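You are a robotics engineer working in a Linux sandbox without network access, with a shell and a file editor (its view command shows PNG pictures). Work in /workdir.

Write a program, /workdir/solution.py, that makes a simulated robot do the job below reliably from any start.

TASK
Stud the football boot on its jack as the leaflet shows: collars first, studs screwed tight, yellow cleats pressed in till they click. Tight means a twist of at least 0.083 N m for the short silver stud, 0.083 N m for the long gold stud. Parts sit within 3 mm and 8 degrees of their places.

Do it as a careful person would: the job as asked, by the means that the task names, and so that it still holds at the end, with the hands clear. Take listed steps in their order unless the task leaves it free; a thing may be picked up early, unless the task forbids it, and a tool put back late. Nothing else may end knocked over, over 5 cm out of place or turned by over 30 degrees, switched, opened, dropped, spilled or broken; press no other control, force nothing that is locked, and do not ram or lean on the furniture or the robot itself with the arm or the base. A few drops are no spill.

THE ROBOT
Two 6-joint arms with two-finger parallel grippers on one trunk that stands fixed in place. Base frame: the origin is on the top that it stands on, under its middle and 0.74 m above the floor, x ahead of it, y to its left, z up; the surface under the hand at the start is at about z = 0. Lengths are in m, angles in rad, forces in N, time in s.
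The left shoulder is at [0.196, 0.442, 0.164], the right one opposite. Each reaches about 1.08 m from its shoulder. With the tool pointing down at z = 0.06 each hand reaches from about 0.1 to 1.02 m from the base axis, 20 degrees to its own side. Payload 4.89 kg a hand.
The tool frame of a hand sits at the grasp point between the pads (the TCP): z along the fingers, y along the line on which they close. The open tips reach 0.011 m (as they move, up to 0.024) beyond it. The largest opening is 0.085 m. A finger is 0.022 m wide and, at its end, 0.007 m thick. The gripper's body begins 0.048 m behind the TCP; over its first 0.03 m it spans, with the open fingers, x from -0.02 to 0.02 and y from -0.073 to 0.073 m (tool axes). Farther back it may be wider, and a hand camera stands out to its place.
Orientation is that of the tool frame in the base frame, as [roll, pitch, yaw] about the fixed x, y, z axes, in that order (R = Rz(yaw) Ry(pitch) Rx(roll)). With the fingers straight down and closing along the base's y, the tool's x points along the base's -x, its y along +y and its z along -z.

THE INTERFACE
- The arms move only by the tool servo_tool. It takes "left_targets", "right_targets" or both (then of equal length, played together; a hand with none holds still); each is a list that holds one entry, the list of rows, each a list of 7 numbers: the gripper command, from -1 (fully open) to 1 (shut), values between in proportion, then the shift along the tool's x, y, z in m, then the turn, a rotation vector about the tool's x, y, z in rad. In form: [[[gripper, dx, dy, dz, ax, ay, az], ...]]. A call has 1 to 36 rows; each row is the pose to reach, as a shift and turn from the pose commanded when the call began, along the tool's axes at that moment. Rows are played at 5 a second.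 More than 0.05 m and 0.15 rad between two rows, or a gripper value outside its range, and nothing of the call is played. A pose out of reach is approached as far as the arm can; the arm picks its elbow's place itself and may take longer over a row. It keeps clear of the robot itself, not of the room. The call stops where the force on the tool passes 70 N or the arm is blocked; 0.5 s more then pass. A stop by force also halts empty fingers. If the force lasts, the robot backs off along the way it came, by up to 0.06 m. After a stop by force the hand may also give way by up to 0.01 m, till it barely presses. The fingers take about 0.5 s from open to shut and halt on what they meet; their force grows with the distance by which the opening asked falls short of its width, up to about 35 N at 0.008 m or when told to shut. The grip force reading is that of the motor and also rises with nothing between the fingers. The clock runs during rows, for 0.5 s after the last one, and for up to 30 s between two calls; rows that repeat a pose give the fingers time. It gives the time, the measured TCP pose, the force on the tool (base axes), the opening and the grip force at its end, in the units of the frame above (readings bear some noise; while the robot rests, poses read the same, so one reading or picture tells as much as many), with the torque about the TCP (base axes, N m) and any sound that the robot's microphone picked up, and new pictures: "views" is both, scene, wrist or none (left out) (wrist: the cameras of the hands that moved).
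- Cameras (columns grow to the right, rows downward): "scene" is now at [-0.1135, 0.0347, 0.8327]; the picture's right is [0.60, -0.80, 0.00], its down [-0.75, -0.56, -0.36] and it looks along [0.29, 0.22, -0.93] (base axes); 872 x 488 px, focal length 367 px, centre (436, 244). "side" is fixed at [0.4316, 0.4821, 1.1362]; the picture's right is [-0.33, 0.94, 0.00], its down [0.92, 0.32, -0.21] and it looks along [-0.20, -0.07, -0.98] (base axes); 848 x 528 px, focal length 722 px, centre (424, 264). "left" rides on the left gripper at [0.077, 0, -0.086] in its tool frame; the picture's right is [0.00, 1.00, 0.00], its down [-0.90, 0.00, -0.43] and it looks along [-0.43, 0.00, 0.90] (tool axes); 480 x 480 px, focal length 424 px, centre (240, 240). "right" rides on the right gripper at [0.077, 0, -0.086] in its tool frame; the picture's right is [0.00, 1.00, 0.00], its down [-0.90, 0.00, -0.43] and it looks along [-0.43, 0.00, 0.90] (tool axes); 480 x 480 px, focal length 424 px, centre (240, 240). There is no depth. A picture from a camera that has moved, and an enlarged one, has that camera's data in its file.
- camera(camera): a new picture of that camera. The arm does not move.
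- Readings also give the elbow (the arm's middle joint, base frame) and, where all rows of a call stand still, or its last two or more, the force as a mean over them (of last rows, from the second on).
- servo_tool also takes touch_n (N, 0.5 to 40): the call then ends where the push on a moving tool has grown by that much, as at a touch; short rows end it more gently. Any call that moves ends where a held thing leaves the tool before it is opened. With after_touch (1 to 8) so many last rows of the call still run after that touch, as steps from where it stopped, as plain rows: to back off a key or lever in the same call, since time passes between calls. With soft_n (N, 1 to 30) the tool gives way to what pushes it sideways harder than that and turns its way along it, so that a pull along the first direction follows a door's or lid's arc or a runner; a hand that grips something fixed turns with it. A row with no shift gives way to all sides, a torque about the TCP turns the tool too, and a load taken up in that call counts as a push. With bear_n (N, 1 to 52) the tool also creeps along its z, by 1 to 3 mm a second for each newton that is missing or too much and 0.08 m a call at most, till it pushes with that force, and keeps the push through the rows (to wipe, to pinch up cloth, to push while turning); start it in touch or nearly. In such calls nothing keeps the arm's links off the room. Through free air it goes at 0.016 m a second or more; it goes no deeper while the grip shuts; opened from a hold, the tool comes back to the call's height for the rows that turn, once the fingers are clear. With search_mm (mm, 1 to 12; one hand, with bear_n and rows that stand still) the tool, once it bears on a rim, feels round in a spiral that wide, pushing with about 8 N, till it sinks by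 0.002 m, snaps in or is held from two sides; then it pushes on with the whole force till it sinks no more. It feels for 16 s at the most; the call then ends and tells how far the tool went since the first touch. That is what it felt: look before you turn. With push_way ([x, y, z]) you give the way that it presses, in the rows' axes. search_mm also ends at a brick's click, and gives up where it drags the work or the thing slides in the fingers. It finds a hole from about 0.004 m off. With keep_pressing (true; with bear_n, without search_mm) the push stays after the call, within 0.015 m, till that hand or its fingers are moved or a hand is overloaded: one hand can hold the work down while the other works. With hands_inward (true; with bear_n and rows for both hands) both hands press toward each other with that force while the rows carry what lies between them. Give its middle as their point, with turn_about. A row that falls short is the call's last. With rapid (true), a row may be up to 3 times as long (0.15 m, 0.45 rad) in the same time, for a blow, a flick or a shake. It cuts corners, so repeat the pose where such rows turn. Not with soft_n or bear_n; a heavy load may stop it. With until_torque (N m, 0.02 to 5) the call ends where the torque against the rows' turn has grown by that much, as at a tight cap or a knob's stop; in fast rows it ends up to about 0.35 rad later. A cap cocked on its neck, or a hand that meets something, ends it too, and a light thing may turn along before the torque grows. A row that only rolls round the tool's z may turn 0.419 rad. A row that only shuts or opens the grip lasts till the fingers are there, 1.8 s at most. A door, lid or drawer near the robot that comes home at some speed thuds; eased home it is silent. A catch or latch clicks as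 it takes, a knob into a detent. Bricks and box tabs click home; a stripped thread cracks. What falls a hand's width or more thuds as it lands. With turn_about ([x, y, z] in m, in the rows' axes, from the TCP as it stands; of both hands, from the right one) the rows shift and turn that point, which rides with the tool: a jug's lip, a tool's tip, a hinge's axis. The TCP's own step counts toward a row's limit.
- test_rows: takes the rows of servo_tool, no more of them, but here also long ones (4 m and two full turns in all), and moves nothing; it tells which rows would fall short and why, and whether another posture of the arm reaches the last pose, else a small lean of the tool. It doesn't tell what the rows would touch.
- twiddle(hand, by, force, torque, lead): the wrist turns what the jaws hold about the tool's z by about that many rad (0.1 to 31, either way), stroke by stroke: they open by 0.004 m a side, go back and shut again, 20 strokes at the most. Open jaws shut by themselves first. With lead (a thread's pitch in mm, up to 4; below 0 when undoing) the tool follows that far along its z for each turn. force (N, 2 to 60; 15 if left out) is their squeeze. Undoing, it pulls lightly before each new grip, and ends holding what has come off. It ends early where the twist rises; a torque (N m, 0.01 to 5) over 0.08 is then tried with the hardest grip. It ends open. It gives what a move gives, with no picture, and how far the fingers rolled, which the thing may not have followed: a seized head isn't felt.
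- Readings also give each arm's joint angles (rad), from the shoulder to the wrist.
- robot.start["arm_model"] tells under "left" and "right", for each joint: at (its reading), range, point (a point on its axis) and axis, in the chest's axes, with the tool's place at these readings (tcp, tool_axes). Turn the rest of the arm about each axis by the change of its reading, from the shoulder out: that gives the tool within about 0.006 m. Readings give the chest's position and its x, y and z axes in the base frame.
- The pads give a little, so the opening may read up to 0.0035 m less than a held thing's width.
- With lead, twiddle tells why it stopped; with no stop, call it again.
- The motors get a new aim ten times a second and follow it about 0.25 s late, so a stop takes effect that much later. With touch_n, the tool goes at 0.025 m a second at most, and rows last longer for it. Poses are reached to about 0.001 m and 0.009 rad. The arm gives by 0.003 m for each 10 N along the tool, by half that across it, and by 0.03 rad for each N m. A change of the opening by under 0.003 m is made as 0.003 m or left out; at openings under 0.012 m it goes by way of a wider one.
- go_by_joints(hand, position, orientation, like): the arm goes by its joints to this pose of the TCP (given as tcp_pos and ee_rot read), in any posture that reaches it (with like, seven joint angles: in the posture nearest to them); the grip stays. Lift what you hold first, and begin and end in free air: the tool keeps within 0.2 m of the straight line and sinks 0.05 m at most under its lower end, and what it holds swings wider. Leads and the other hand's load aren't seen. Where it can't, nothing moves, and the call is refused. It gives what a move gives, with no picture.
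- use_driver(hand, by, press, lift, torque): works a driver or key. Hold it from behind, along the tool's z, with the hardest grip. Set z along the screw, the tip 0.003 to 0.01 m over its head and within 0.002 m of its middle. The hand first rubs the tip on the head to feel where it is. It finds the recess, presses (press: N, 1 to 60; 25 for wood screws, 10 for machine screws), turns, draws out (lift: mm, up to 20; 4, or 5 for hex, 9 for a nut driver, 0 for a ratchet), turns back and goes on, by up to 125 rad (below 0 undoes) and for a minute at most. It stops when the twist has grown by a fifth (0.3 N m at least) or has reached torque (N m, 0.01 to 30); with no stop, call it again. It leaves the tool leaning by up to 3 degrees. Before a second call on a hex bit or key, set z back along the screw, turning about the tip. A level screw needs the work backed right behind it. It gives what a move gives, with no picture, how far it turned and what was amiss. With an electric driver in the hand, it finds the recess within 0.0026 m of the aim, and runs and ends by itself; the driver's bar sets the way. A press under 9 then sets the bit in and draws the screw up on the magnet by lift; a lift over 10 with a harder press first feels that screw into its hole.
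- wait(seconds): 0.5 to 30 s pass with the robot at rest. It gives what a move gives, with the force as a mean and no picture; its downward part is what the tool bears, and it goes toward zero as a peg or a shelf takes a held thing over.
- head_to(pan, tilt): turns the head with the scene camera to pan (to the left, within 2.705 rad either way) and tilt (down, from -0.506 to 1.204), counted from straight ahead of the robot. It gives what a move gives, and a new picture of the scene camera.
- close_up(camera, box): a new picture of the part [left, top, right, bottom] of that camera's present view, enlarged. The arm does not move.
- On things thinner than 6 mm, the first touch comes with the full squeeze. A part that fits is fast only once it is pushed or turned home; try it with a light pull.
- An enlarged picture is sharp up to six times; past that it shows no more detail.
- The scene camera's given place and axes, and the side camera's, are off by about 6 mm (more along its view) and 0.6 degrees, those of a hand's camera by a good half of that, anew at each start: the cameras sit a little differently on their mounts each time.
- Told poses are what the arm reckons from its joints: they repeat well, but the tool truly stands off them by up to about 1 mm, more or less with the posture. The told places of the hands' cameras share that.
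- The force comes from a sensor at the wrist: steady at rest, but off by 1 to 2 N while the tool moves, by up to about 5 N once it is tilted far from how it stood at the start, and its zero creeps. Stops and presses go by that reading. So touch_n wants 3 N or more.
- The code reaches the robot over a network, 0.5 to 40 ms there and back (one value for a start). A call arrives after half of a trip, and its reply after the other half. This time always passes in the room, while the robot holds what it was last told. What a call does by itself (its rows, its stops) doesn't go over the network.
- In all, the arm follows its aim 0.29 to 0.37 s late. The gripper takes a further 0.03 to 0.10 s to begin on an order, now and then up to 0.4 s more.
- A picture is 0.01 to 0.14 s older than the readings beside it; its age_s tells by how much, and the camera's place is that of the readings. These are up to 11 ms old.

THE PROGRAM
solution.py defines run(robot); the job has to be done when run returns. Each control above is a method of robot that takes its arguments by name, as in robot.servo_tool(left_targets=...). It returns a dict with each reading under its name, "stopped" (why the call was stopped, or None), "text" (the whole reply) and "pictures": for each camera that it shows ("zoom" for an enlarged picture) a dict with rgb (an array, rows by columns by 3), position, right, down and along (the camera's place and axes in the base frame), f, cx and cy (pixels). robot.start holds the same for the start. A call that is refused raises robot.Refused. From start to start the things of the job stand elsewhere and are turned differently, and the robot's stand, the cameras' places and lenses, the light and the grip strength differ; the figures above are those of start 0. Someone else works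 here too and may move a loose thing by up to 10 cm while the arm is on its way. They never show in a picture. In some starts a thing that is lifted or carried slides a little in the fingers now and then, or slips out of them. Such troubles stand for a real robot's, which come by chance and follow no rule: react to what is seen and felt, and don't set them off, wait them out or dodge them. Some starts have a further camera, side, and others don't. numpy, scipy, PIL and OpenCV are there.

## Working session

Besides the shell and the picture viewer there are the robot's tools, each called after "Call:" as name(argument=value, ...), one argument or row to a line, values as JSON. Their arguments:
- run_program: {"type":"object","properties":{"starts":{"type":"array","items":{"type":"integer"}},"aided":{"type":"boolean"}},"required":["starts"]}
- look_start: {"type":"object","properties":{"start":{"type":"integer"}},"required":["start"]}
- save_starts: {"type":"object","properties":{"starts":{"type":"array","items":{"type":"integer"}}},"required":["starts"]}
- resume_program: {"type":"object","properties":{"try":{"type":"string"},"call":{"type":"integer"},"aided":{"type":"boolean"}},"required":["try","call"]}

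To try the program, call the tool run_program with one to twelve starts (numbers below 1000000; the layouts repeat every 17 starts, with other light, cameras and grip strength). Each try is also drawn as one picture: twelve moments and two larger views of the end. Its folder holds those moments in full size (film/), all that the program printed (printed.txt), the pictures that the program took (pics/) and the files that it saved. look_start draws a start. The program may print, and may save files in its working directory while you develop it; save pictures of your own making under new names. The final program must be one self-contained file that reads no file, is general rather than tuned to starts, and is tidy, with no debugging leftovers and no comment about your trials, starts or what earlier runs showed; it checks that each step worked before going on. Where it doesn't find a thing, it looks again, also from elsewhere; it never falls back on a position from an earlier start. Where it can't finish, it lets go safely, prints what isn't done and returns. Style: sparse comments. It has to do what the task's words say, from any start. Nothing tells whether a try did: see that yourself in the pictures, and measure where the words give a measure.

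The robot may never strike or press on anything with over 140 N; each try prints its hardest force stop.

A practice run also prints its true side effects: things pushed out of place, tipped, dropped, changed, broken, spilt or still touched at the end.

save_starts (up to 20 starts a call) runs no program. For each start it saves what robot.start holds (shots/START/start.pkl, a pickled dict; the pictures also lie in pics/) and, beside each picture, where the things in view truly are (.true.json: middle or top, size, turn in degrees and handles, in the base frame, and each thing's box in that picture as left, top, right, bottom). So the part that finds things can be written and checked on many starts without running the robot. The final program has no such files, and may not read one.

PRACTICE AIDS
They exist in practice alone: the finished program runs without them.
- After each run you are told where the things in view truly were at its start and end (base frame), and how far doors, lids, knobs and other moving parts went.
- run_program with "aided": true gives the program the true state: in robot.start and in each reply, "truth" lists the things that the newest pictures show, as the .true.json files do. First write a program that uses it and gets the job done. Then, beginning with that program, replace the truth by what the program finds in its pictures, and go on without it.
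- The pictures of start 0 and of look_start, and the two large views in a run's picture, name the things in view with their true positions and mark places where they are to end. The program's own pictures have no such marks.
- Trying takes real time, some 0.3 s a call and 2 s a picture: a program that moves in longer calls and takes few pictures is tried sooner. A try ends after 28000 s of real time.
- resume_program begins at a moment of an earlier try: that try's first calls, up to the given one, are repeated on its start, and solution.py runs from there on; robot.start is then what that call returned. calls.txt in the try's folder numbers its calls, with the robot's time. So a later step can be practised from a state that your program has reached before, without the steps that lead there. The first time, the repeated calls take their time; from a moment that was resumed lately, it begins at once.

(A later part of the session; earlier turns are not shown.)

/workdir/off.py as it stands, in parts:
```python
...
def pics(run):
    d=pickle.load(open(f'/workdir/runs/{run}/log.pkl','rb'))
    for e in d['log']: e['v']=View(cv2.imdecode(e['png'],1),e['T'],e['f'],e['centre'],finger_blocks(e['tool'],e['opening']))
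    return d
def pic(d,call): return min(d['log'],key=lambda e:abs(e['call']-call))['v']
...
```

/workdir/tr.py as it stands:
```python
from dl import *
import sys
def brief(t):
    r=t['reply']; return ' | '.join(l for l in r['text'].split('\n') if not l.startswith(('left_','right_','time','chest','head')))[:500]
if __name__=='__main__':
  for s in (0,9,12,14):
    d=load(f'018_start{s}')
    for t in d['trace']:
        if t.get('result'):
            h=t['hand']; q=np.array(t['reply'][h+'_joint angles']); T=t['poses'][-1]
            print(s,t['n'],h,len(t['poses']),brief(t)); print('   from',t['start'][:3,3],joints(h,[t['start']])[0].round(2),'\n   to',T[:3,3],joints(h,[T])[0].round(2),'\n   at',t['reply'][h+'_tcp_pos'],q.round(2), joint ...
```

Call:
run_program(
  starts=[111,112,113,114,115,116],
  aided=true,
)

```text
start 111: the program ran to its end; ended at 2293 s after 1427 calls; force stops 0; side effects: none; picture: runs/041_start111/film.png
truly, at the start (base frame, m): red stud collar middle [0.355, 0.395, 0.012], turned -85.0 degrees; red stud collar middle [0.335, 0.44, 0.02], turned -90.0 degrees; red stud collar middle [0.353, 0.48, 0.012], turned -86.0 degrees; red stud collar middle [0.395, 0.39, 0.02], turned -90.0 degrees; red stud collar middle [0.399, 0.453, 0.016], turned -90.0 degrees; red stud collar middle [0.395, 0.49, 0.02], turned -90.0 degrees; short silver stud middle [0.34, 0.17, 0.006], turned 163.0 degrees; short silver stud middle [0.205, -0.118, 0.006], turned 141.0 degrees; short silver stud middle [0.57, -0.094, 0.006], turned 176.0 degrees; short silver stud middle [0.209, -0.005, 0.006], turned 76.0 degrees; long gold stud middle [0.507, -0.156, 0.006], turned 1.0 degrees; long gold stud middle [0.466, 0.098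, 0.006], turned -119.0 degrees; yellow cleat middle [0.512, -0.106, 0.004], turned -35.0 degrees; yellow cleat middle [0.503, -0.055, 0.004], turned 25.0 degrees; leaflet middle [0.621, 0.192, 0.133], turned -94.0 degrees; small brush wheel middle [0.395, -0.255, 0.017], turned -90.0 degrees
truly, at the end (base frame, m): red stud collar middle [0.429, 0.124, 0.122], turned -22.0 degrees; red stud collar middle [0.422, 0.284, 0.122], turned -142.0 degrees; red stud collar middle [0.386, 0.124, 0.122], turned 13.0 degrees; red stud collar middle [0.388, 0.284, 0.122], turned -127.0 degrees; red stud collar middle [0.38, 0.174, 0.122], turned -83.0 degrees; red stud collar middle [0.432, 0.174, 0.122], turned -67.0 degrees; short silver stud middle [0.429, 0.124, 0.125], turned 169.0 degrees; short silver stud middle [0.379, 0.174, 0.125], turned 105.0 degrees; short silver stud middle [0.386, 0.124, 0.125], turned -133.0 degrees; short silver stud middle [0.431, 0.174, 0.125], turned 134.0 degrees; long gold stud middle [0.422, 0.284, 0.128], turned -46.0 degrees; long gold stud middle [0.388, 0.284, 0.128], turned -105.0 degrees; yellow cleat middle [0.409, 0.094, 0.121], turned -89.0 degrees; yellow cleat middle [0.406, 0.149, 0.121], turned -91.0 degrees
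Held up: a part does not go into its seat
The boot is studded.
troubles 1 calls 1427

start 112: the program ran to its end; ended at 2481 s after 1428 calls; force stops 0; side effects: none; picture: runs/041_start112/film.png
truly, at the start (base frame, m): red stud collar middle [0.335, 0.49, 0.02], turned -90.0 degrees; red stud collar middle [0.349, 0.541, 0.016], turned -88.0 degrees; red stud collar middle [0.352, 0.585, 0.012], turned -91.0 degrees; red stud collar middle [0.397, 0.503, 0.016], turned -85.0 degrees; red stud collar middle [0.395, 0.538, 0.02], turned -88.0 degrees; red stud collar middle [0.393, 0.576, 0.016], turned -94.0 degrees; short silver stud middle [0.273, 0.409, 0.006], turned 66.0 degrees; short silver stud middle [0.632, 0.055, 0.006], turned -31.0 degrees; short silver stud middle [0.469, -0.064, 0.006], turned -113.0 degrees; short silver stud middle [0.282, 0.258, 0.006], turned -120.0 degrees; long gold stud middle [0.386, -0.072, 0.006], turned -139.0 degrees; long gold stud middle [0.597, 0.003, 0.006], turned -36.0 degrees; yellow cleat middle [0.578, 0.1, 0.004], turned 150.0 degrees; yellow cleat middle [0.455, 0.035, 0.019], turned -90.0 degrees; small brush wheel middle [0.395, -0.155, 0.017], turned -90.0 degrees; rubber drum middle [0.465, -0.28, 0.03], turned -90.0 degrees
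truly, at the end (base frame, m): red stud collar middle [0.389, 0.384, 0.122], turned 172.0 degrees; red stud collar middle [0.379, 0.274, 0.122], turned -14.0 degrees; red stud collar middle [0.428, 0.224, 0.122], turned -29.0 degrees; red stud collar middle [0.431, 0.274, 0.122], turned -83.0 degrees; red stud collar middle [0.421, 0.384, 0.122], turned -8.0 degrees; red stud collar middle [0.385, 0.224, 0.122], turned -100.0 degrees; short silver stud middle [0.379, 0.274, 0.125], turned 140.0 degrees; short silver stud middle [0.431, 0.274, 0.125], turned 33.0 degrees; short silver stud middle [0.386, 0.224, 0.125], turned 96.0 degrees; short silver stud middle [0.429, 0.224, 0.125], turned 124.0 degrees; long gold stud middle [0.422, 0.384, 0.128], turned -55.0 degrees; long gold stud middle [0.388, 0.384, 0.128], turned 23.0 degrees; yellow cleat middle [0.409, 0.194, 0.121], turned 91.0 degrees; yellow cleat middle [0.406, 0.249, 0.121], turned -90.0 degrees
Held up: a long gold stud is not where it should be
Held up: stopped in row 6 (left hand): the held thing left the tool; the commanded pose is now the measured one
Held up: the fingers missed a short silver stud
Held up: the fingers missed a short silver stud
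The boot is studded.
troubles 4 calls 1428

start 113: the program ran to its end; ended at 2218 s after 1367 calls; force stops 0; side effects: none; picture: runs/041_start113/film.png
truly, at the start (base frame, m): red stud collar middle [0.339, 0.505, 0.015], turned -89.0 degrees; red stud collar middle [0.335, 0.54, 0.02], turned -90.0 degrees; red stud collar middle [0.335, 0.59, 0.02], turned -90.0 degrees; red stud collar middle [0.383, 0.504, 0.012], turned -81.0 degrees; red stud collar middle [0.395, 0.54, 0.02], turned -90.0 degrees; red stud collar middle [0.38, 0.579, 0.012], turned -95.0 degrees; short silver stud middle [0.288, -0.075, 0.006], turned -146.0 degrees; short silver stud middle [0.501, 0.265, 0.006], turned -65.0 degrees; short silver stud middle [0.161, 0.181, 0.006], turned -4.0 degrees; short silver stud middle [0.294, 0.343, 0.006], turned -19.0 degrees; long gold stud middle [0.583, 0.019, 0.006], turned 147.0 degrees; long gold stud middle [0.207, 0.065, 0.006], turned 88.0 degrees; yellow cleat middle [0.595, 0.089, 0.004], turned 57.0 degrees; yellow cleat middle [0.505, 0.081, 0.004], turned -49.0 degrees; small brush wheel middle [0.395, -0.155, 0.017], turned -90.0 degrees; leaflet middle [0.639, 0.389, 0.133], turned -92.0 degrees
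truly, at the end (base frame, m): red stud collar middle [0.431, 0.274, 0.122], turned -84.0 degrees; red stud collar middle [0.379, 0.274, 0.122], turned -70.0 degrees; red stud collar middle [0.388, 0.384, 0.122], turned -143.0 degrees; red stud collar middle [0.428, 0.224, 0.122], turned -102.0 degrees; red stud collar middle [0.422, 0.384, 0.122], turned -160.0 degrees; red stud collar middle [0.386, 0.224, 0.122], turned -134.0 degrees; short silver stud middle [0.379, 0.274, 0.125], turned -67.0 degrees; short silver stud middle [0.431, 0.274, 0.125], turned 85.0 degrees; short silver stud middle [0.429, 0.224, 0.125], turned 53.0 degrees; short silver stud middle [0.386, 0.224, 0.125], turned -174.0 degrees; long gold stud middle [0.422, 0.384, 0.128], turned 8.0 degrees; long gold stud middle [0.388, 0.384, 0.128], turned 142.0 degrees; yellow cleat middle [0.409, 0.194, 0.121], turned 91.0 degrees; yellow cleat middle [0.406, 0.249, 0.121], turned -90.0 degrees
Held up: stopped in row 15 (left hand): the held thing left the tool; the commanded pose is now the measured one
The boot is studded.
troubles 1 calls 1367

start 114: the program ran to its end; ended at 2253 s after 1371 calls; force stops 0; side effects: none; picture: runs/041_start114/film.png
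truly, at the start (base frame, m): red stud collar middle [0.235, 0.34, 0.02], turned -90.0 degrees; red stud collar middle [0.234, 0.391, 0.02], turned -89.0 degrees; red stud collar middle [0.295, 0.34, 0.02], turned -90.0 degrees; red stud collar middle [0.276, 0.391, 0.012], turned -87.0 degrees; red stud collar middle [0.295, 0.44, 0.02], turned -90.0 degrees; short silver stud middle [0.394, 0.182, 0.006], turned -113.0 degrees; short silver stud middle [0.043, -0.095, 0.006], turned -16.0 degrees; short silver stud middle [0.443, -0.17, 0.006], turned 12.0 degrees; short silver stud middle [0.09, -0.201, 0.006], turned 67.0 degrees; long gold stud middle [0.519, -0.093, 0.006], turned -85.0 degrees; long gold stud middle [0.377, 0.095, 0.006], turned -173.0 degrees; yellow cleat middle [0.451, -0.122, 0.004], turned 131.0 degrees; yellow cleat middle [0.374, 0.037, 0.004], turned 29.0 degrees; leaflet middle [0.531, 0.152, 0.133], turned -89.0 degrees
truly, at the end (base frame, m): red stud collar middle [0.279, 0.124, 0.122], turned 6.0 degrees; red stud collar middle [0.286, 0.074, 0.122], turned -144.0 degrees; red stud collar middle [0.331, 0.124, 0.122], turned -9.0 degrees; red stud collar middle [0.322, 0.234, 0.122], turned -127.0 degrees; red stud collar middle [0.329, 0.074, 0.122], turned 141.0 degrees; red stud collar middle [0.288, 0.234, 0.122], turned -99.0 degrees; short silver stud middle [0.331, 0.124, 0.125], turned 119.0 degrees; short silver stud middle [0.329, 0.074, 0.125], turned -164.0 degrees; short silver stud middle [0.279, 0.124, 0.125], turned 109.0 degrees; short silver stud middle [0.286, 0.074, 0.125], turned 141.0 degrees; long gold stud middle [0.288, 0.234, 0.128], turned 21.0 degrees; long gold stud middle [0.322, 0.234,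 0.128], turned 22.0 degrees; yellow cleat middle [0.309, 0.044, 0.121], turned -89.0 degrees; yellow cleat middle [0.306, 0.099, 0.121], turned -90.0 degrees
The boot is studded.
troubles 0 calls 1371

start 115: the program ran to its end; ended at 2273 s after 1424 calls; force stops 0; side effects: none; picture: runs/041_start115/film.png
truly, at the start (base frame, m): red stud collar middle [0.337, 0.304, 0.016], turned -93.0 degrees; red stud collar middle [0.335, 0.34, 0.02], turned -90.0 degrees; red stud collar middle [0.35, 0.392, 0.016], turned -84.0 degrees; red stud collar middle [0.378, 0.291, 0.012], turned -93.0 degrees; red stud collar middle [0.382, 0.341, 0.016], turned -98.0 degrees; red stud collar middle [0.395, 0.39, 0.02], turned -90.0 degrees; short silver stud middle [0.274, -0.182, 0.006], turned 167.0 degrees; short silver stud middle [0.261, 0.077, 0.006], turned -151.0 degrees; short silver stud middle [0.282, 0.123, 0.006], turned 129.0 degrees; short silver stud middle [0.395, -0.27, 0.006], turned -53.0 degrees; long gold stud middle [0.349, 0.03, 0.006], turned 26.0 degrees; long gold stud middle [0.217, -0.231, 0.006], turned 72.0 degrees; yellow cleat middle [0.516, 0.009, 0.004], turned 36.0 degrees; yellow cleat middle [0.481, 0.065, 0.004], turned -88.0 degrees; leaflet middle [0.639, 0.1, 0.133], turned -90.0 degrees; small brush wheel middle [0.395, -0.355, 0.017], turned -90.0 degrees
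truly, at the end (base frame, m): red stud collar middle [0.379, 0.074, 0.122], turned -94.0 degrees; red stud collar middle [0.422, 0.184, 0.122], turned 155.0 degrees; red stud collar middle [0.385, 0.024, 0.122], turned 167.0 degrees; red stud collar middle [0.428, 0.024, 0.122], turned 170.0 degrees; red stud collar middle [0.431, 0.074, 0.122], turned -10.0 degrees; red stud collar middle [0.388, 0.184, 0.122], turned -68.0 degrees; short silver stud middle [0.386, 0.024, 0.125], turned -91.0 degrees; short silver stud middle [0.379, 0.074, 0.125], turned 118.0 degrees; short silver stud middle [0.431, 0.074, 0.125], turned 105.0 degrees; short silver stud middle [0.429, 0.024, 0.125], turned -164.0 degrees; long gold stud middle [0.388, 0.184, 0.128], turned -167.0 degrees; long gold stud middle [0.422, 0.184, 0.128], turned -165.0 degrees; yellow cleat middle [0.409, -0.006, 0.121], turned -90.0 degrees; yellow cleat middle [0.406, 0.049, 0.121], turned -90.0 degrees
Held up: a long gold stud is not where it should be
The boot is studded.
troubles 1 calls 1424

start 116: the program ran to its end; ended at 2736 s after 1611 calls; force stops 0; side effects: none; picture: runs/041_start116/film.png
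truly, at the start (base frame, m): red stud collar middle [0.235, 0.34, 0.02], turned -90.0 degrees; red stud collar middle [0.249, 0.376, 0.012], turned -86.0 degrees; red stud collar middle [0.251, 0.42, 0.012], turned -89.0 degrees; red stud collar middle [0.295, 0.34, 0.02], turned -90.0 degrees; red stud collar middle [0.295, 0.39, 0.02], turned -90.0 degrees; red stud collar middle [0.295, 0.44, 0.02], turned -90.0 degrees; short silver stud middle [0.086, -0.193, 0.006], turned -148.0 degrees; short silver stud middle [0.568, -0.108, 0.006], turned 180.0 degrees; short silver stud middle [0.142, 0.034, 0.006], turned -162.0 degrees; long gold stud middle [0.203, 0.169, 0.006], turned -93.0 degrees; long gold stud middle [0.351, 0.042, 0.006], turned 159.0 degrees; yellow cleat middle [0.371, 0.14, 0.004], turned -165.0 degrees; yellow cleat middle [0.407, 0.013, 0.004], turned -179.0 degrees; leaflet middle [0.543, 0.151, 0.133], turned -89.0 degrees
truly, at the end (base frame, m): red stud collar middle [0.279, 0.124, 0.122], turned 6.0 degrees; red stud collar middle [0.329, 0.074, 0.122], turned -140.0 degrees; red stud collar middle [0.286, 0.074, 0.122], turned -103.0 degrees; red stud collar middle [0.322, 0.234, 0.122], turned -129.0 degrees; red stud collar middle [0.331, 0.124, 0.122], turned -11.0 degrees; red stud collar middle [0.288, 0.233, 0.122], turned -100.0 degrees; short silver stud middle [0.286, 0.074, 0.125], turned 168.0 degrees; short silver stud middle [0.329, 0.074, 0.125], turned -52.0 degrees; short silver stud middle [0.331, 0.124, 0.125], turned 127.0 degrees; short silver stud middle [0.279, 0.124, 0.125], turned 113.0 degrees; long gold stud middle [0.322, 0.234, 0.128], turned 23.0 degrees; long gold stud middle [0.288, 0.234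, 0.128], turned 141.0 degrees; yellow cleat middle [0.306, 0.099, 0.121], turned -89.0 degrees; yellow cleat middle [0.309, 0.044, 0.121], turned -90.0 degrees
Held up: a short silver stud is not where it should be
Held up: the arm was held up
Held up: the arm fell short or met something
Held up: the arm was held up
Held up: the arm was held up
Held up: the arm was held up
The boot is studded.
troubles 6 calls 1611
```

```bash
cd /workdir && grep -B4 -A1 "TROUBLE" runs/041_start116/notes.txt | grep -v STATE | cut -c1-150; echo ======; grep -B4 -A2 "TROUBLE" runs/041_start112/notes.txt | grep -v STATE | cut -c1-150; echo ======; grep -B18 -A6 "TROUBLE" runs/041_start111/notes.txt | grep -v STATE | cut -c1-120; cat lean.py
```

```text
156 found short s [315.3,-69.8,22.5] lean 90.00 False
156 --- short silver stud [315.3,-69.8,22.5] direct 0
159 recheck short s [14.,3.,-9.,-2.,-2.] [0.8,4.6,-0.] 2.35
159 TROUBLE a short silver stud is not where it should be
--
248 recheck yellow  [83.,21.,9.,75.,56.] [0.4,0.,0.] 0.03
251 pick right cost 4.69 tilt 65.00 w 20.00 19.60 [1.2,3.4,2.]
254 hold 0.72 [-0.4,-0.1,-0.3] [-1.4,-1.2,-1.] 19.60
254 seat 0.87 [-0.1,0.1,0.1]
256 TROUBLE the arm was held up
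--
293 found yellow  [146.,110.7,4.3] lean 90.00 False
293 --- yellow cleat [146.,110.7,4.3] direct 0
296 recheck yellow  [81.,23.,10.,73.,66.] [-0.1,0.2,-0.] 0.39
298 TROUBLE the arm fell short or met something
--
350 recheck yellow  [81.,22.,9.,57.,50.] [-0.4,0.3,0.] 0.26
353 pick left cost 5.13 tilt 65.00 w 20.00 19.20 [0.8,-1.,-1.6]
357 hold 0.64 [-0.2,0.1,-0.2] [0.2,-1.7,0.3] 19.20
357 seat 0.91 [-0.1,-0.2,-0.2]
359 TROUBLE the arm was held up
--
369 recheck yellow  [81.,23.,9.,57.,50.] [-0.1,0.6,0.] 0.09
372 pick left cost 7.10 tilt 65.00 w 20.00 19.20 [0.5,-1.4,-1.5]
376 hold 0.66 [-0.2,0.,-0.2] [0.3,-1.4,0.3] 19.20
376 seat 0.92 [-0.3,0.1,0.1]
378 TROUBLE the arm was held up
--
403 recheck yellow  [81.,25.,9.,66.,63.] [0.4,0.2,0.] 0.29
406 pick right cost 9.18 tilt 60.00 w 20.00 19.20 [1.3,3.2,0.9]
409 hold 0.73 [-0.2,0.,-0.1] [-0.7,-1.8,-0.7] 19.20
409 seat 0.92 [-0.2,0.1,0.1]
411 TROUBLE the arm was held up
======
102 found short s [633.,54.1,6.5] lean 90.00 False
102 --- long gold stud [386.3,-72.3,6.5] relay 0
105 recheck long go [13.,3.,3.,10.,10.] [4.1,-3.1,-0.] 8.31
105 TROUBLE a long gold stud is not where it should be
109 found long go [322.9,-69.4,6.5] lean 90.00 False
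--
592 === fit short silver stud False
595 recheck short s [78.,18.,-0.,5.,1.] [-0.1,0.2,0.] 0.31
598 pick left cost 3.24 tilt 0.00 w 12.99 12.70 [-0.3,-0.7,1.5]
600 TROUBLE stopped in row 6 (left hand): the held thing left the tool; the commanded pose is now the 
605 found short s [289.4,120.4,11.] lean 180.00 False
--
619 --- short silver stud [459.3,-7.2,27.] direct 0
621 recheck short s [71.,23.,1.,5.,4.] [-1.2,3.5,-0.] 0.29
624 pick left cost 1.82 tilt 0.00 w 15.00 4.30 [0.,-0.3,1.1]
624 TROUBLE the fingers missed a short silver stud
628 found short s [459.,-7.1,27.] lean 0.00 False
628 --- short silver stud [459.,-7.1,27.] direct 0
631 recheck short s [63.,23.,-0.,5.,4.] [0.7,3.5,-0.] 63.57
634 pick left cost 1.84 tilt 0.00 w 12.99 4.30 [0.,-0.4,1.4]
634 TROUBLE the fingers missed a short silver stud
638 found short s [458.9,-7.5,27.] lean 180.00 False
======
219 --- long gold stud [193.1,165.8,6.5] direct 0
222 recheck long go [85.,33.,17.,64.,51.] [0.2,0.2,-0.] 0.20
225 pick left cost 4.01 tilt 60.00 w 15.00 14.80 [-0.4,-0.5,1.9]
228 hold 0.85 [0.2,0.1,0.2] [-0.2,0.3,-1.6] 14.80
228 seat 0.96 [0.3,-0.2,0.5]
231 probe [0.,0.,0.] 15.07 [0.5,0.5,6.8]
235 probe [-0.9,0.9,0.] 15.00 [0.7,-0.1,6.8]
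239 probe [0.9,-0.9,0.] 14.85 [0.2,0.5,6.6]
243 probe [0.9,0.9,0.] 15.29 [0.5,0.3,6.7]
248 probe [-0.9,-0.9,0.] 14.74 [1.1,0.6,6.8]
252 probe [-1.9,1.8,0.] 15.67 [0.1,0.1,6.8]
256 probe [1.9,-1.8,0.] 14.57 [-0.,0.7,6.7]
260 probe [-0.,1.8,0.] 15.43 [0.8,0.,6.7]
264 probe [0.,-1.8,0.] 14.62 [0.9,0.4,6.6]
268 probe [-1.8,-0.,0.] 15.61 [0.6,-0.2,6.8]
272 probe [1.8,0.,0.] 14.93 [0.1,0.,6.7]
276 probe [-2.8,2.7,0.] 15.16 [0.9,0.,6.7]
280 probe [2.8,-2.7,0.] 13.75 [-0.3,0.6,6.6]
281 TROUBLE a part does not go into its seat
284 put lift 0.57 [0.1,0.2,0.3] [0.1,-0.3,2.4] tilt 59.97 [193.1,168.9,6.5]
288 found long go [195.7,170.9,6.5] lean 90.00 False
288 --- long gold stud [195.7,170.9,6.5] direct 0
import pickle,glob,sys,re
from tr import *
for run in sorted(glob.glob('/workdir/runs/'+sys.argv[1])):
    d=load(run.split('/')[-1])
    for t in d['trace']:
        x=t['reply'].get('text','')
        for l in x.split('\n'):
            if re.search('leant|struck|bump|thud|crack|touch(ed|es) ',l): print(run.split('/')[-1],t['n'],l[:140])
```

```bash
cd /workdir && python3 lean.py '041_*'; cat > dg.py <<'E'
from off import *
np.set_printoptions(precision=3,suppress=True,linewidth=200)
d=pics('041_start116')
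for t in d['trace']:
    if t['n'] in (253,255,256,298,358,359,378,411):
        r=t['reply']; a=t['args']; h='left' if 'left_targets' in a else 'right'
        print(t['n'],h,np.array(a[h+'_targets'])[0,-1], np.array(r[h+'_tcp_pos']), np.array(r[h+'_ee_rot']), r[h+'_ft_force'], r[h+'_ft_torque'], r[h+'_joint angles'], r['stopped'])
        if t['n']==298: print(r['text'][:600])
ims=[pic(d,c).rgb[...,::-1] for c in (254,357)]
d=pics('041_start111'); ims.append(pic(d,228).rgb[...,::-1]); cv2.imwrite('my/a.png',np.hstack(ims))
for e in d['log']:
    if e['call'] in (222,228): print(e['call'],[(t['centre'],t['tilt'],t['yaw']) for t in e['truth'] if 'gold' in t['name']], e['tool'].round(3)[:3].tolist())
E
python3 dg.py | cut -c1-420
```

```text
041_start113 405 heard: thud
253 right [ 1.     0.024 -0.041 -0.058  0.926 -0.519 -2.559] [ 0.355 -0.101  0.096] [-3.14   0.436 -1.571] [0.9, 1.7, 1.1] [-0.27, 0.1, 0.05] [0.258, -0.066, 0.0, 2.45, 2.506, 1.15, -1.286] None
255 right [1.    0.003 0.001 0.052 0.024 0.022 0.017] [ 0.355 -0.083  0.055] [-3.114  0.415 -1.588] [-2.9, -5.2, 22.0] [-0.44, -0.14, -0.05] [0.33, 0.087, 0.0, 2.48, 2.742, 1.192, -1.183] None
256 right [ 1.  0.  0.  0. -0.  0. -0.] [ 0.355 -0.083  0.055] [-3.114  0.415 -1.588] [-3.0, -5.3, 21.8] [-0.41, -0.15, -0.05] [0.33, 0.087, 0.0, 2.48, 2.744, 1.192, -1.183] None
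298 left [ 0.32   0.    -0.     0.045 -0.     0.     0.   ] [0.115 0.12  0.03 ] [ 3.138 -1.047 -0.276] [-0.9, 0.2, 0.5] [-0.09, 0.03, 0.03] [1.621, 0.709, 0.0, 2.745, 3.829, 2.574, -2.005] None
time: 631.3
left_tcp_pos: [0.1153, 0.1202, 0.0297]
left_ee_rot: [3.138, -1.047, -0.276]
left_ft_force: [-0.9, 0.2, 0.5]
left_ft_torque: [-0.09, 0.03, 0.03]
left_gripper_width: 0.0295
left_gripper_force: 0.0
left_joint angles: [1.621, 0.709, 0.0, 2.745, 3.829, 2.574, -2.005]
left_elbow: [0.0391, 0.1439, 0.4868]
left hand out of reach, approached as far as the arm can: row 10 (row 10: the arm would meet the robot's body; short by 0.006 m and 0.0 rad)
right_tcp_pos: [0.36, -0.6997, 0.5193]
right_ee_rot: [3.14, 0.002, 2.643]
right_ft_force: [0.0, 0.6, 0.3]
right_ft_torque: [-0.1, -0.01, -0.02]
rig
358 left [ 1.     0.003 -0.     0.052 -0.003  0.029 -0.005] [ 0.355 -0.085  0.055] [-3.129  0.403 -1.566] [-3.5, -6.0, 15.7] [0.03, -0.19, -0.13] [0.915, 0.572, 0.0, 1.573, 1.824, 1.82, 2.529] None
359 left [ 1.  0.  0.  0.  0.  0. -0.] [ 0.355 -0.085  0.055] [-3.129  0.403 -1.566] [-3.5, -6.1, 15.6] [0.05, -0.19, -0.11] [0.915, 0.572, 0.0, 1.573, 1.824, 1.82, 2.529] None
378 left [ 1.  0.  0.  0.  0.  0. -0.] [ 0.355 -0.084  0.055] [-3.14   0.403 -1.567] [-3.9, -4.4, 16.2] [0.09, -0.15, -0.06] [0.911, 0.572, 0.0, 1.571, 1.817, 1.813, 2.525] None
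411 right [ 1.  0.  0.  0.  0.  0. -0.] [ 0.356 -0.084  0.054] [-3.119  0.494 -1.583] [-1.1, -5.3, 21.8] [-0.32, -0.1, 0.02] [0.276, 0.094, 0.0, 2.513, 2.784, 1.105, -1.236] None
222 [([0.335, -0.039, 0.019], 0, 74.0), ([0.193, 0.166, 0.006], 90, -86.0)] [[-0.034, 0.998, -0.061, 0.197], [0.495, 0.07, 0.866, 0.107], [0.868, -0.001, -0.496, 0.046]]
228 [([0.335, -0.039, 0.019], 0, 74.0), ([0.319, 0.027, 0.074], 0, 135.0)] [[-0.614, 0.706, 0.354, 0.308], [0.615, 0.708, -0.347, 0.039], [-0.495, 0.005, -0.869, 0.095]]
```

View /workdir/my/a.png

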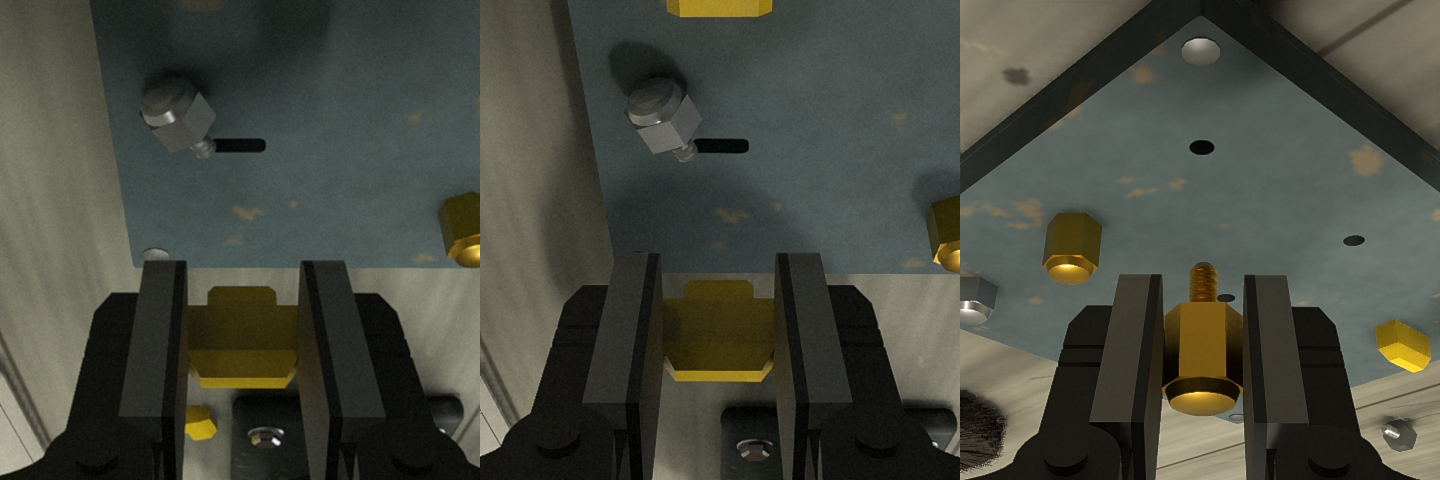

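```bash
cd /workdir && ls && wc -l lib/*.py && cat lib/k_carry.py
```

```text
an1.py
an10.py
an2.py
an3.py
an4.py
an5.py
an6.py
an7.py
an8.py
an9.py
ba0.py
ba1.py
cal.py
dg.py
dg2.py
dg3.py
dims.py
dims2.py
dl.py
dr.py
e1.py
e10.py
e11.py
e12.py
e13.py
e14.py
e15.py
e2.py
e3.py
e4.py
e5.py
e6.py
e7.py
e8.py
e9.py
ed.py
fc.py
fc2.py
feas.py
feas2.py
fin.py
ft.py
id.py
id2.py
id3.py
id4.py
id5.py
id6.py
id7.py
id8.py
lay.py
lean.py
lib
lib_bak_024
lib_bak_026
lib_bak_030
lib_bak_034
lib_bak_036
lib_bak_038
lib_bak_040
lib_v1
mc.py
mc2.py
mk.py
mont.py
ms.py
my
off.py
pics
pl.py
pl2.py
pl3.py
pl4.py
pl5.py
pl6.py
r1.py
r2.py
r3.py
rp.py
runs
shots
solution.py
src
st.py
start0
sv.py
sv2.py
sv3.py
t1.py
t2.py
t3.py
t4.py
tb.py
tl.py
tq.py
tr.py
zs.py
   138 lib/a_geom.py
   252 lib/b_view.py
   120 lib/c_parts.py
   203 lib/d_space.py
    51 lib/e_fixtures.py
   183 lib/f_hand.py
   147 lib/g_survey.py
   146 lib/h_bench.py
    83 lib/i_plans.py
   154 lib/j_moves.py
   207 lib/k_carry.py
   148 lib/l_fit.py
   155 lib/m_job.py
    34 lib/x_boot.py
    57 lib/x_dev.py
    14 lib/x_drop.py
    84 lib/x_e1.py
    54 lib/x_hand0.py
    46 lib/x_mast.py
    28 lib/x_s2.py
    96 lib/x_s3.py
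    27 lib/x_survey.py
     9 lib/x_t1.py
    16 lib/x_t2.py
     9 lib/x_time.py
  2461 total


# ---------------------------------------------------------------- carrying

class Carrier(Worker):
    def goals(self, seats, part):
        return [Goal(T, T[2, 3], seat) for seat in seats if part.kind in seat.kinds and self.bench.vacant(seat, part)
                for T in seat.poses()]

    def best_goal(self, hand, grasp, width, goals, blocks):
        tools = np.array([goal.T @ grasp for goal in goals])
        tools[:, 2, 3] += release_pose(goals[0], grasp, width + PLAY)[1]
        costs = way_costs(hand.name, tools, width + PLAY, blocks) + self.effort(hand, tools, 0.5)
        costs += [goal.cost for goal in goals]
        return costs.min(), goals[costs.argmin()]

    def plan(self, part, goals, limit=np.inf, tilts=TILTS, jaws=None, margin=MARGIN, **pads):
        """The easiest way to take a part such that it can be put at one of the goals; None if there is none."""
        floor, options, plans = self.bench.floor(part), [], []
        blocks = {hand: self.blocks(hand, part) for hand in self.hands}
        for T, jaw in itertools.product(part.twins(), part.kind.jaws if jaws is None else jaws) if goals else ():
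            found = holds(Part(part.kind, T), floor, jaw, goals[0], tilts, **pads)
            width, tools = np.ptp(part.kind.shape.corners @ jaw), np.array([T @ grasp for _, grasp in found])
            for hand in self.hands if found else ():
                costs = way_costs(hand.name, tools, width + PLAY, blocks[hand], margin)
                if costs.min() < np.inf:
                    costs += view_costs(tools, part.middle(), blocks[hand]) + self.effort(hand, tools)
                    options += [Plan(cost + own, hand, T, grasp, width) for cost, (own, grasp) in zip(costs, found)]
        for plan in sorted(options, key=lambda plan: plan.cost)[:80]:
            if plan.cost >= limit or plans and (len(plans) > 3 or plan.cost > plans[0].cost):
                break
            cost = plan.cost + self.best_goal(plan.hand, plan.grasp, plan.width, goals, blocks[plan.hand])[0]
            plans += [plan._replace(cost=cost)] * int(cost < limit)
        return min(plans, key=lambda plan: plan.cost, default=None)

    def places(self, part, R, onward):
        """Free places to lay a part in this attitude, from which it is easily taken on to one of the onward goals."""
        kind = part.kind
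        laid = [(kind.laid(turn(yaw * DEG * Z) @ R, point), point[2])
                for point in self.bench.free_points(part) for yaw in range(0, 360, 30)]
        poses, costs = np.array([T for T, _ in laid]), np.full(len(laid), np.inf)
        for hand in self.hands if laid and onward else ():
            blocks, level = self.blocks(hand, part), abs(kind.jaws @ R[2])
            for jaw in kind.jaws[level < level.min() + 0.01][::5 if kind is COLLAR and R[2, 2] > 0.99 else 1]:
                width = np.ptp(kind.shape.corners @ jaw)
                found = holds(Part(kind, poses[0]), laid[0][1], jaw, onward[0], TILTS)
                for own, grasp in sorted(found, key=lambda hold: hold[0])[:3]:
                    own += self.best_goal(hand, grasp, width, onward, blocks)[0]
                    if own < np.inf:
                        costs = np.minimum(costs, own + way_costs(hand.name, poses @ grasp, width + PLAY, blocks))
        return [Goal(*laid[i], None, costs[i] - costs.min()) for i in costs.argsort()[:40] if costs[i] < np.inf]

    def forget(self, part):
        """Has a part looked for anew."""
        self.bench.parts.remove(part)
        self.lost.append(part.middle())

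    def recheck(self, hand, part, view=None):
        """Measures a part anew in a close picture, unless it is hidden there."""
        def offset(T):
            return norm((seen.T - T)[:2, 3])

        view, kind, seat = view or hand.zoom(part.middle(), 0.03), part.kind, part.seat
        view.screens += self.bench.screens(part)
        if not len(part.outline(view)):
            return
        spins = (0,) if kind is COLLAR else range(-30, 30, 10) if seat and kind in STUDS else (0, -8, 8)
        poses = [pose(part.T[:3, 3], turn(spin * DEG * Z) @ part.T[:3, :3]) for spin in spins]
        seen = sight(kind, poses, view, 0.005, seat)
        on_end = abs(part.T[2, 2]) > 0.8 and not seat
        if on_end and (kind is COLLAR or offset(part.T) > 1.5 * MM or not seen.shows(view)):
            poses += [kind.laid(R, self.bench.below(part.middle())) for R in kind.rests if abs(R[2, 2]) > 0.99]
            seen = sight(kind, poses, view, 0.005)
        shown = seen.shows(view)
        if not seat:
            self.bench.settle(seen, view)
        elif seat.below:
            points = view.on_level(view.project(seen.T[:3, 3]), seat.T[2, 3] + np.arange(7)[:, None] * MM)
            seen.T[:3, 3] = min(points, key=lambda point: norm(point[:2] - seat.T[:2, 3]))
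        note('recheck', part.kind.name[:7], np.round(np.multiply(getattr(seen, 'stat', 0), 100)), (seen.T - part.T)[:3, 3] / MM, gap(seen.T, part.T)[1] / DEG)
        if not shown or seat and (min(offset(seat.T), offset(part.T)) > 2.5 * MM or seen.T[2, 2] < 0.985):
            self.forget(part)
            raise Trouble(f'a {kind.name} is not where it should be')
        part.T = seen.T

    def take(self, part, goals, **ways):
        """Shuts a hand on a part; gives that hand, or None if no grasp suits the goals."""
        plan = self.plan(part, goals, **ways)
        for _ in range(4):
            if plan is None:
                return None
            hand, before = plan.hand, back(plan.T @ plan.grasp, STANDOFF)
            self.trying = (hand.name, plan.T @ plan.grasp)
            self.travel(hand, before, plan.width + PLAY)
            self.recheck(hand, part)
            plan = self.plan(part, goals, **ways)
            if plan and plan.hand is hand:
                distance, angle = gap(before, back(plan.T @ plan.grasp, STANDOFF))
                if distance + 0.05 * angle < 0.03:
                    break
        else:
            raise Trouble('no steady grasp')
        part.T, tool = plan.T, plan.T @ plan.grasp
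        self.trying = (hand.name, tool)
        self.travel(hand, back(tool, STANDOFF), plan.width + PLAY)
        if hand.feel(tool):
            if gap(hand.at(), tool)[0] > 3 * MM:
                raise Trouble('the fingers met something')
            hand.go(shifted(hand.aim, MM * Z))
        hand.clasp(plan.width)
        note('pick', hand.name, 'cost', plan.cost, 'tilt', np.arcsin(tool[2, 0]) / DEG, 'w', plan.width / MM, hand.width() / MM, hand.read('ft_force'))
        if hand.empty() or goals[0].seat and abs(hand.width() - plan.width) > 4.5 * MM:
            self.forget(part)
            raise Trouble(f'the fingers missed a {part.kind.name}')
        hand.part, hand.source = part, Goal(part.T, self.bench.floor(part), part.seat)
        hand.hold = inverse(hand.at()) @ part.T
        hand.hold[1, 3] = inverse(plan.grasp)[1, 3]
        part.seat = self.trying = None
        return hand

    def check_hold(self, hand, view):
        """Measures how the part sits in the fingers, but for its distance from the camera."""
        part, tool = hand.part, hand.at()
        held, shape, fits = tool @ hand.hold, part.kind.shape, []
        middle = apply(held, part.kind.middle)
        near, ray = view.around(middle, 0.028, 0.2 * MM), unit(middle - view.eye)
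        across = unit(np.cross(tool[:3, 1], ray))
        axes = np.c_[across, np.cross(ray, across), ray]
        for spin, slide in itertools.product((0, -15, 15, 30) if part.kind in STUDS else (0,), (0, -2, 2, -4, 4)):
            T = shifted(held, slide * MM * across) @ pose(R=turn(spin * DEG * Z))
            T = refine([(shape, near)], T, [MM, 0.5 * MM, 0, 0.03, 0.08, 0.03], axes, (8, 5, 3, 2))
            fits.append((match(shape, T, near) - np.dot(gap(T @ pose(R=turn(-spin * DEG * Z)), held), (10, 0.1)), T))
        part.T = max(fits, key=lambda fit: fit[0])[1]
        hold = inverse(tool) @ part.T
        note('hold', match(shape, part.T, near), (hold - hand.hold)[:3, 3] / MM, turn_of(hold[:3, :3] @ hand.hold[:3, :3].T) / DEG, hand.width() / MM)
        hand.hold = hold

    def find_seat(self, hand, seat, view):
        """How far a seat is from where it was taken to be, across the line of sight."""
        view.screens.append(hand.part.block())
        place = seat.below or seat
        quality, T = locate(seat.mark, [place.T], view, 0.003, [2 * MM, 2 * MM, 0, 0, 0, 0])
        shift, ray = T[:3, 3] - place.T[:3, 3], unit(T[:3, 3] - view.eye)
        note('seat', quality, (shift - shift @ ray * ray) / MM)
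        if seat.below:
            self.recheck(hand, self.bench.on(seat.below), view)
        return (shift - shift @ ray * ray) * (quality > 0.6)

    def aim(self, hand, goals):
        """Brings the held part near the best goal; gives that, the tool's pose for it and how far this is raised."""
        part, opening = hand.part, hand.width() + PLAY
        for _ in range(3):
            cost, goal = self.best_goal(hand, inverse(hand.hold), hand.width(), goals, self.blocks(hand))
            if cost == np.inf:
                break
            first, lift = release_pose(goal, inverse(hand.hold), opening)
            self.trying = (hand.name, first)
            self.travel(hand, back(shifted(first, RISE * Z), STANDOFF))
            if goal.seat is None:
                return goal, first, lift
            view = hand.zoom([goal.T[:3, 3], apply(hand.aim @ hand.hold, part.kind.middle)], 0.025)
            self.check_hold(hand, view)
            shift = self.find_seat(hand, goal.seat, view)
            spins = [shifted(goal.T, shift) @ pose(R=turn(spin * DEG * Z)) for spin in range(-40, 41, 2)
                     if spin == 0 or part.kind is not CLEAT]
            goal = goal._replace(T=min(spins, key=lambda T: gap(T, part.T)[1]), floor=goal.floor + shift[2])
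            tool, lift = release_pose(goal, inverse(hand.hold), opening)
            if gap(tool, first)[1] < 0.1:
                return goal, tool, lift
        raise Trouble('no room to put the part')

    def lower(self, hand, tool, depth):
        """Lowers a part this deep into its seat; where it bears on the rim, tries again a little aside."""
        for T in probes(tool):
            above = shifted(T, (depth + 2.5 * MM) * Z)
            hand.go(above, 0.02)
            idle = hand.bear(above)
            push = hand.bear(shifted(T, max(depth - 3.5 * MM, -0.5 * MM) * Z)) - idle
            note('probe', (T - tool)[:3, 3] / MM, push, (hand.at() - hand.aim)[:3, 3] / MM)
            if push < 4:
                return T
            hand.go(above)
        raise Trouble('a part does not go into its seat')

    def release(self, hand, goal):
        part = hand.part
        part.T, part.seat, hand.part = goal.T, goal.seat, None
        hand.grip(hand.width() + PLAY)
        hand.go(back(hand.aim, STANDOFF), 0.015)
        return part

    def put(self, hand, goals):
        """Puts the held part at one of the goals, and looks that it is there."""
        goal, tool, lift = self.aim(hand, goals)
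        if goal.seat:
            hand.bear(shifted(self.lower(hand, tool, hand.part.kind.depth - lift), -0.5 * MM * Z))
        else:
            hand.go(shifted(tool, RISE * Z), 0.015)
            hand.feel(tool)
        note('put', 'lift', lift / MM, (hand.at() - tool)[:3, 3] / MM, hand.read('ft_force'), 'tilt', np.arcsin(tool[2, 0]) / DEG, goal.T[:3, 3] / MM)
        part = self.release(hand, goal)
        if goal.seat:
            self.recheck(hand, part)
        else:
            self.forget(part)
        self.trying = None
        return part
```

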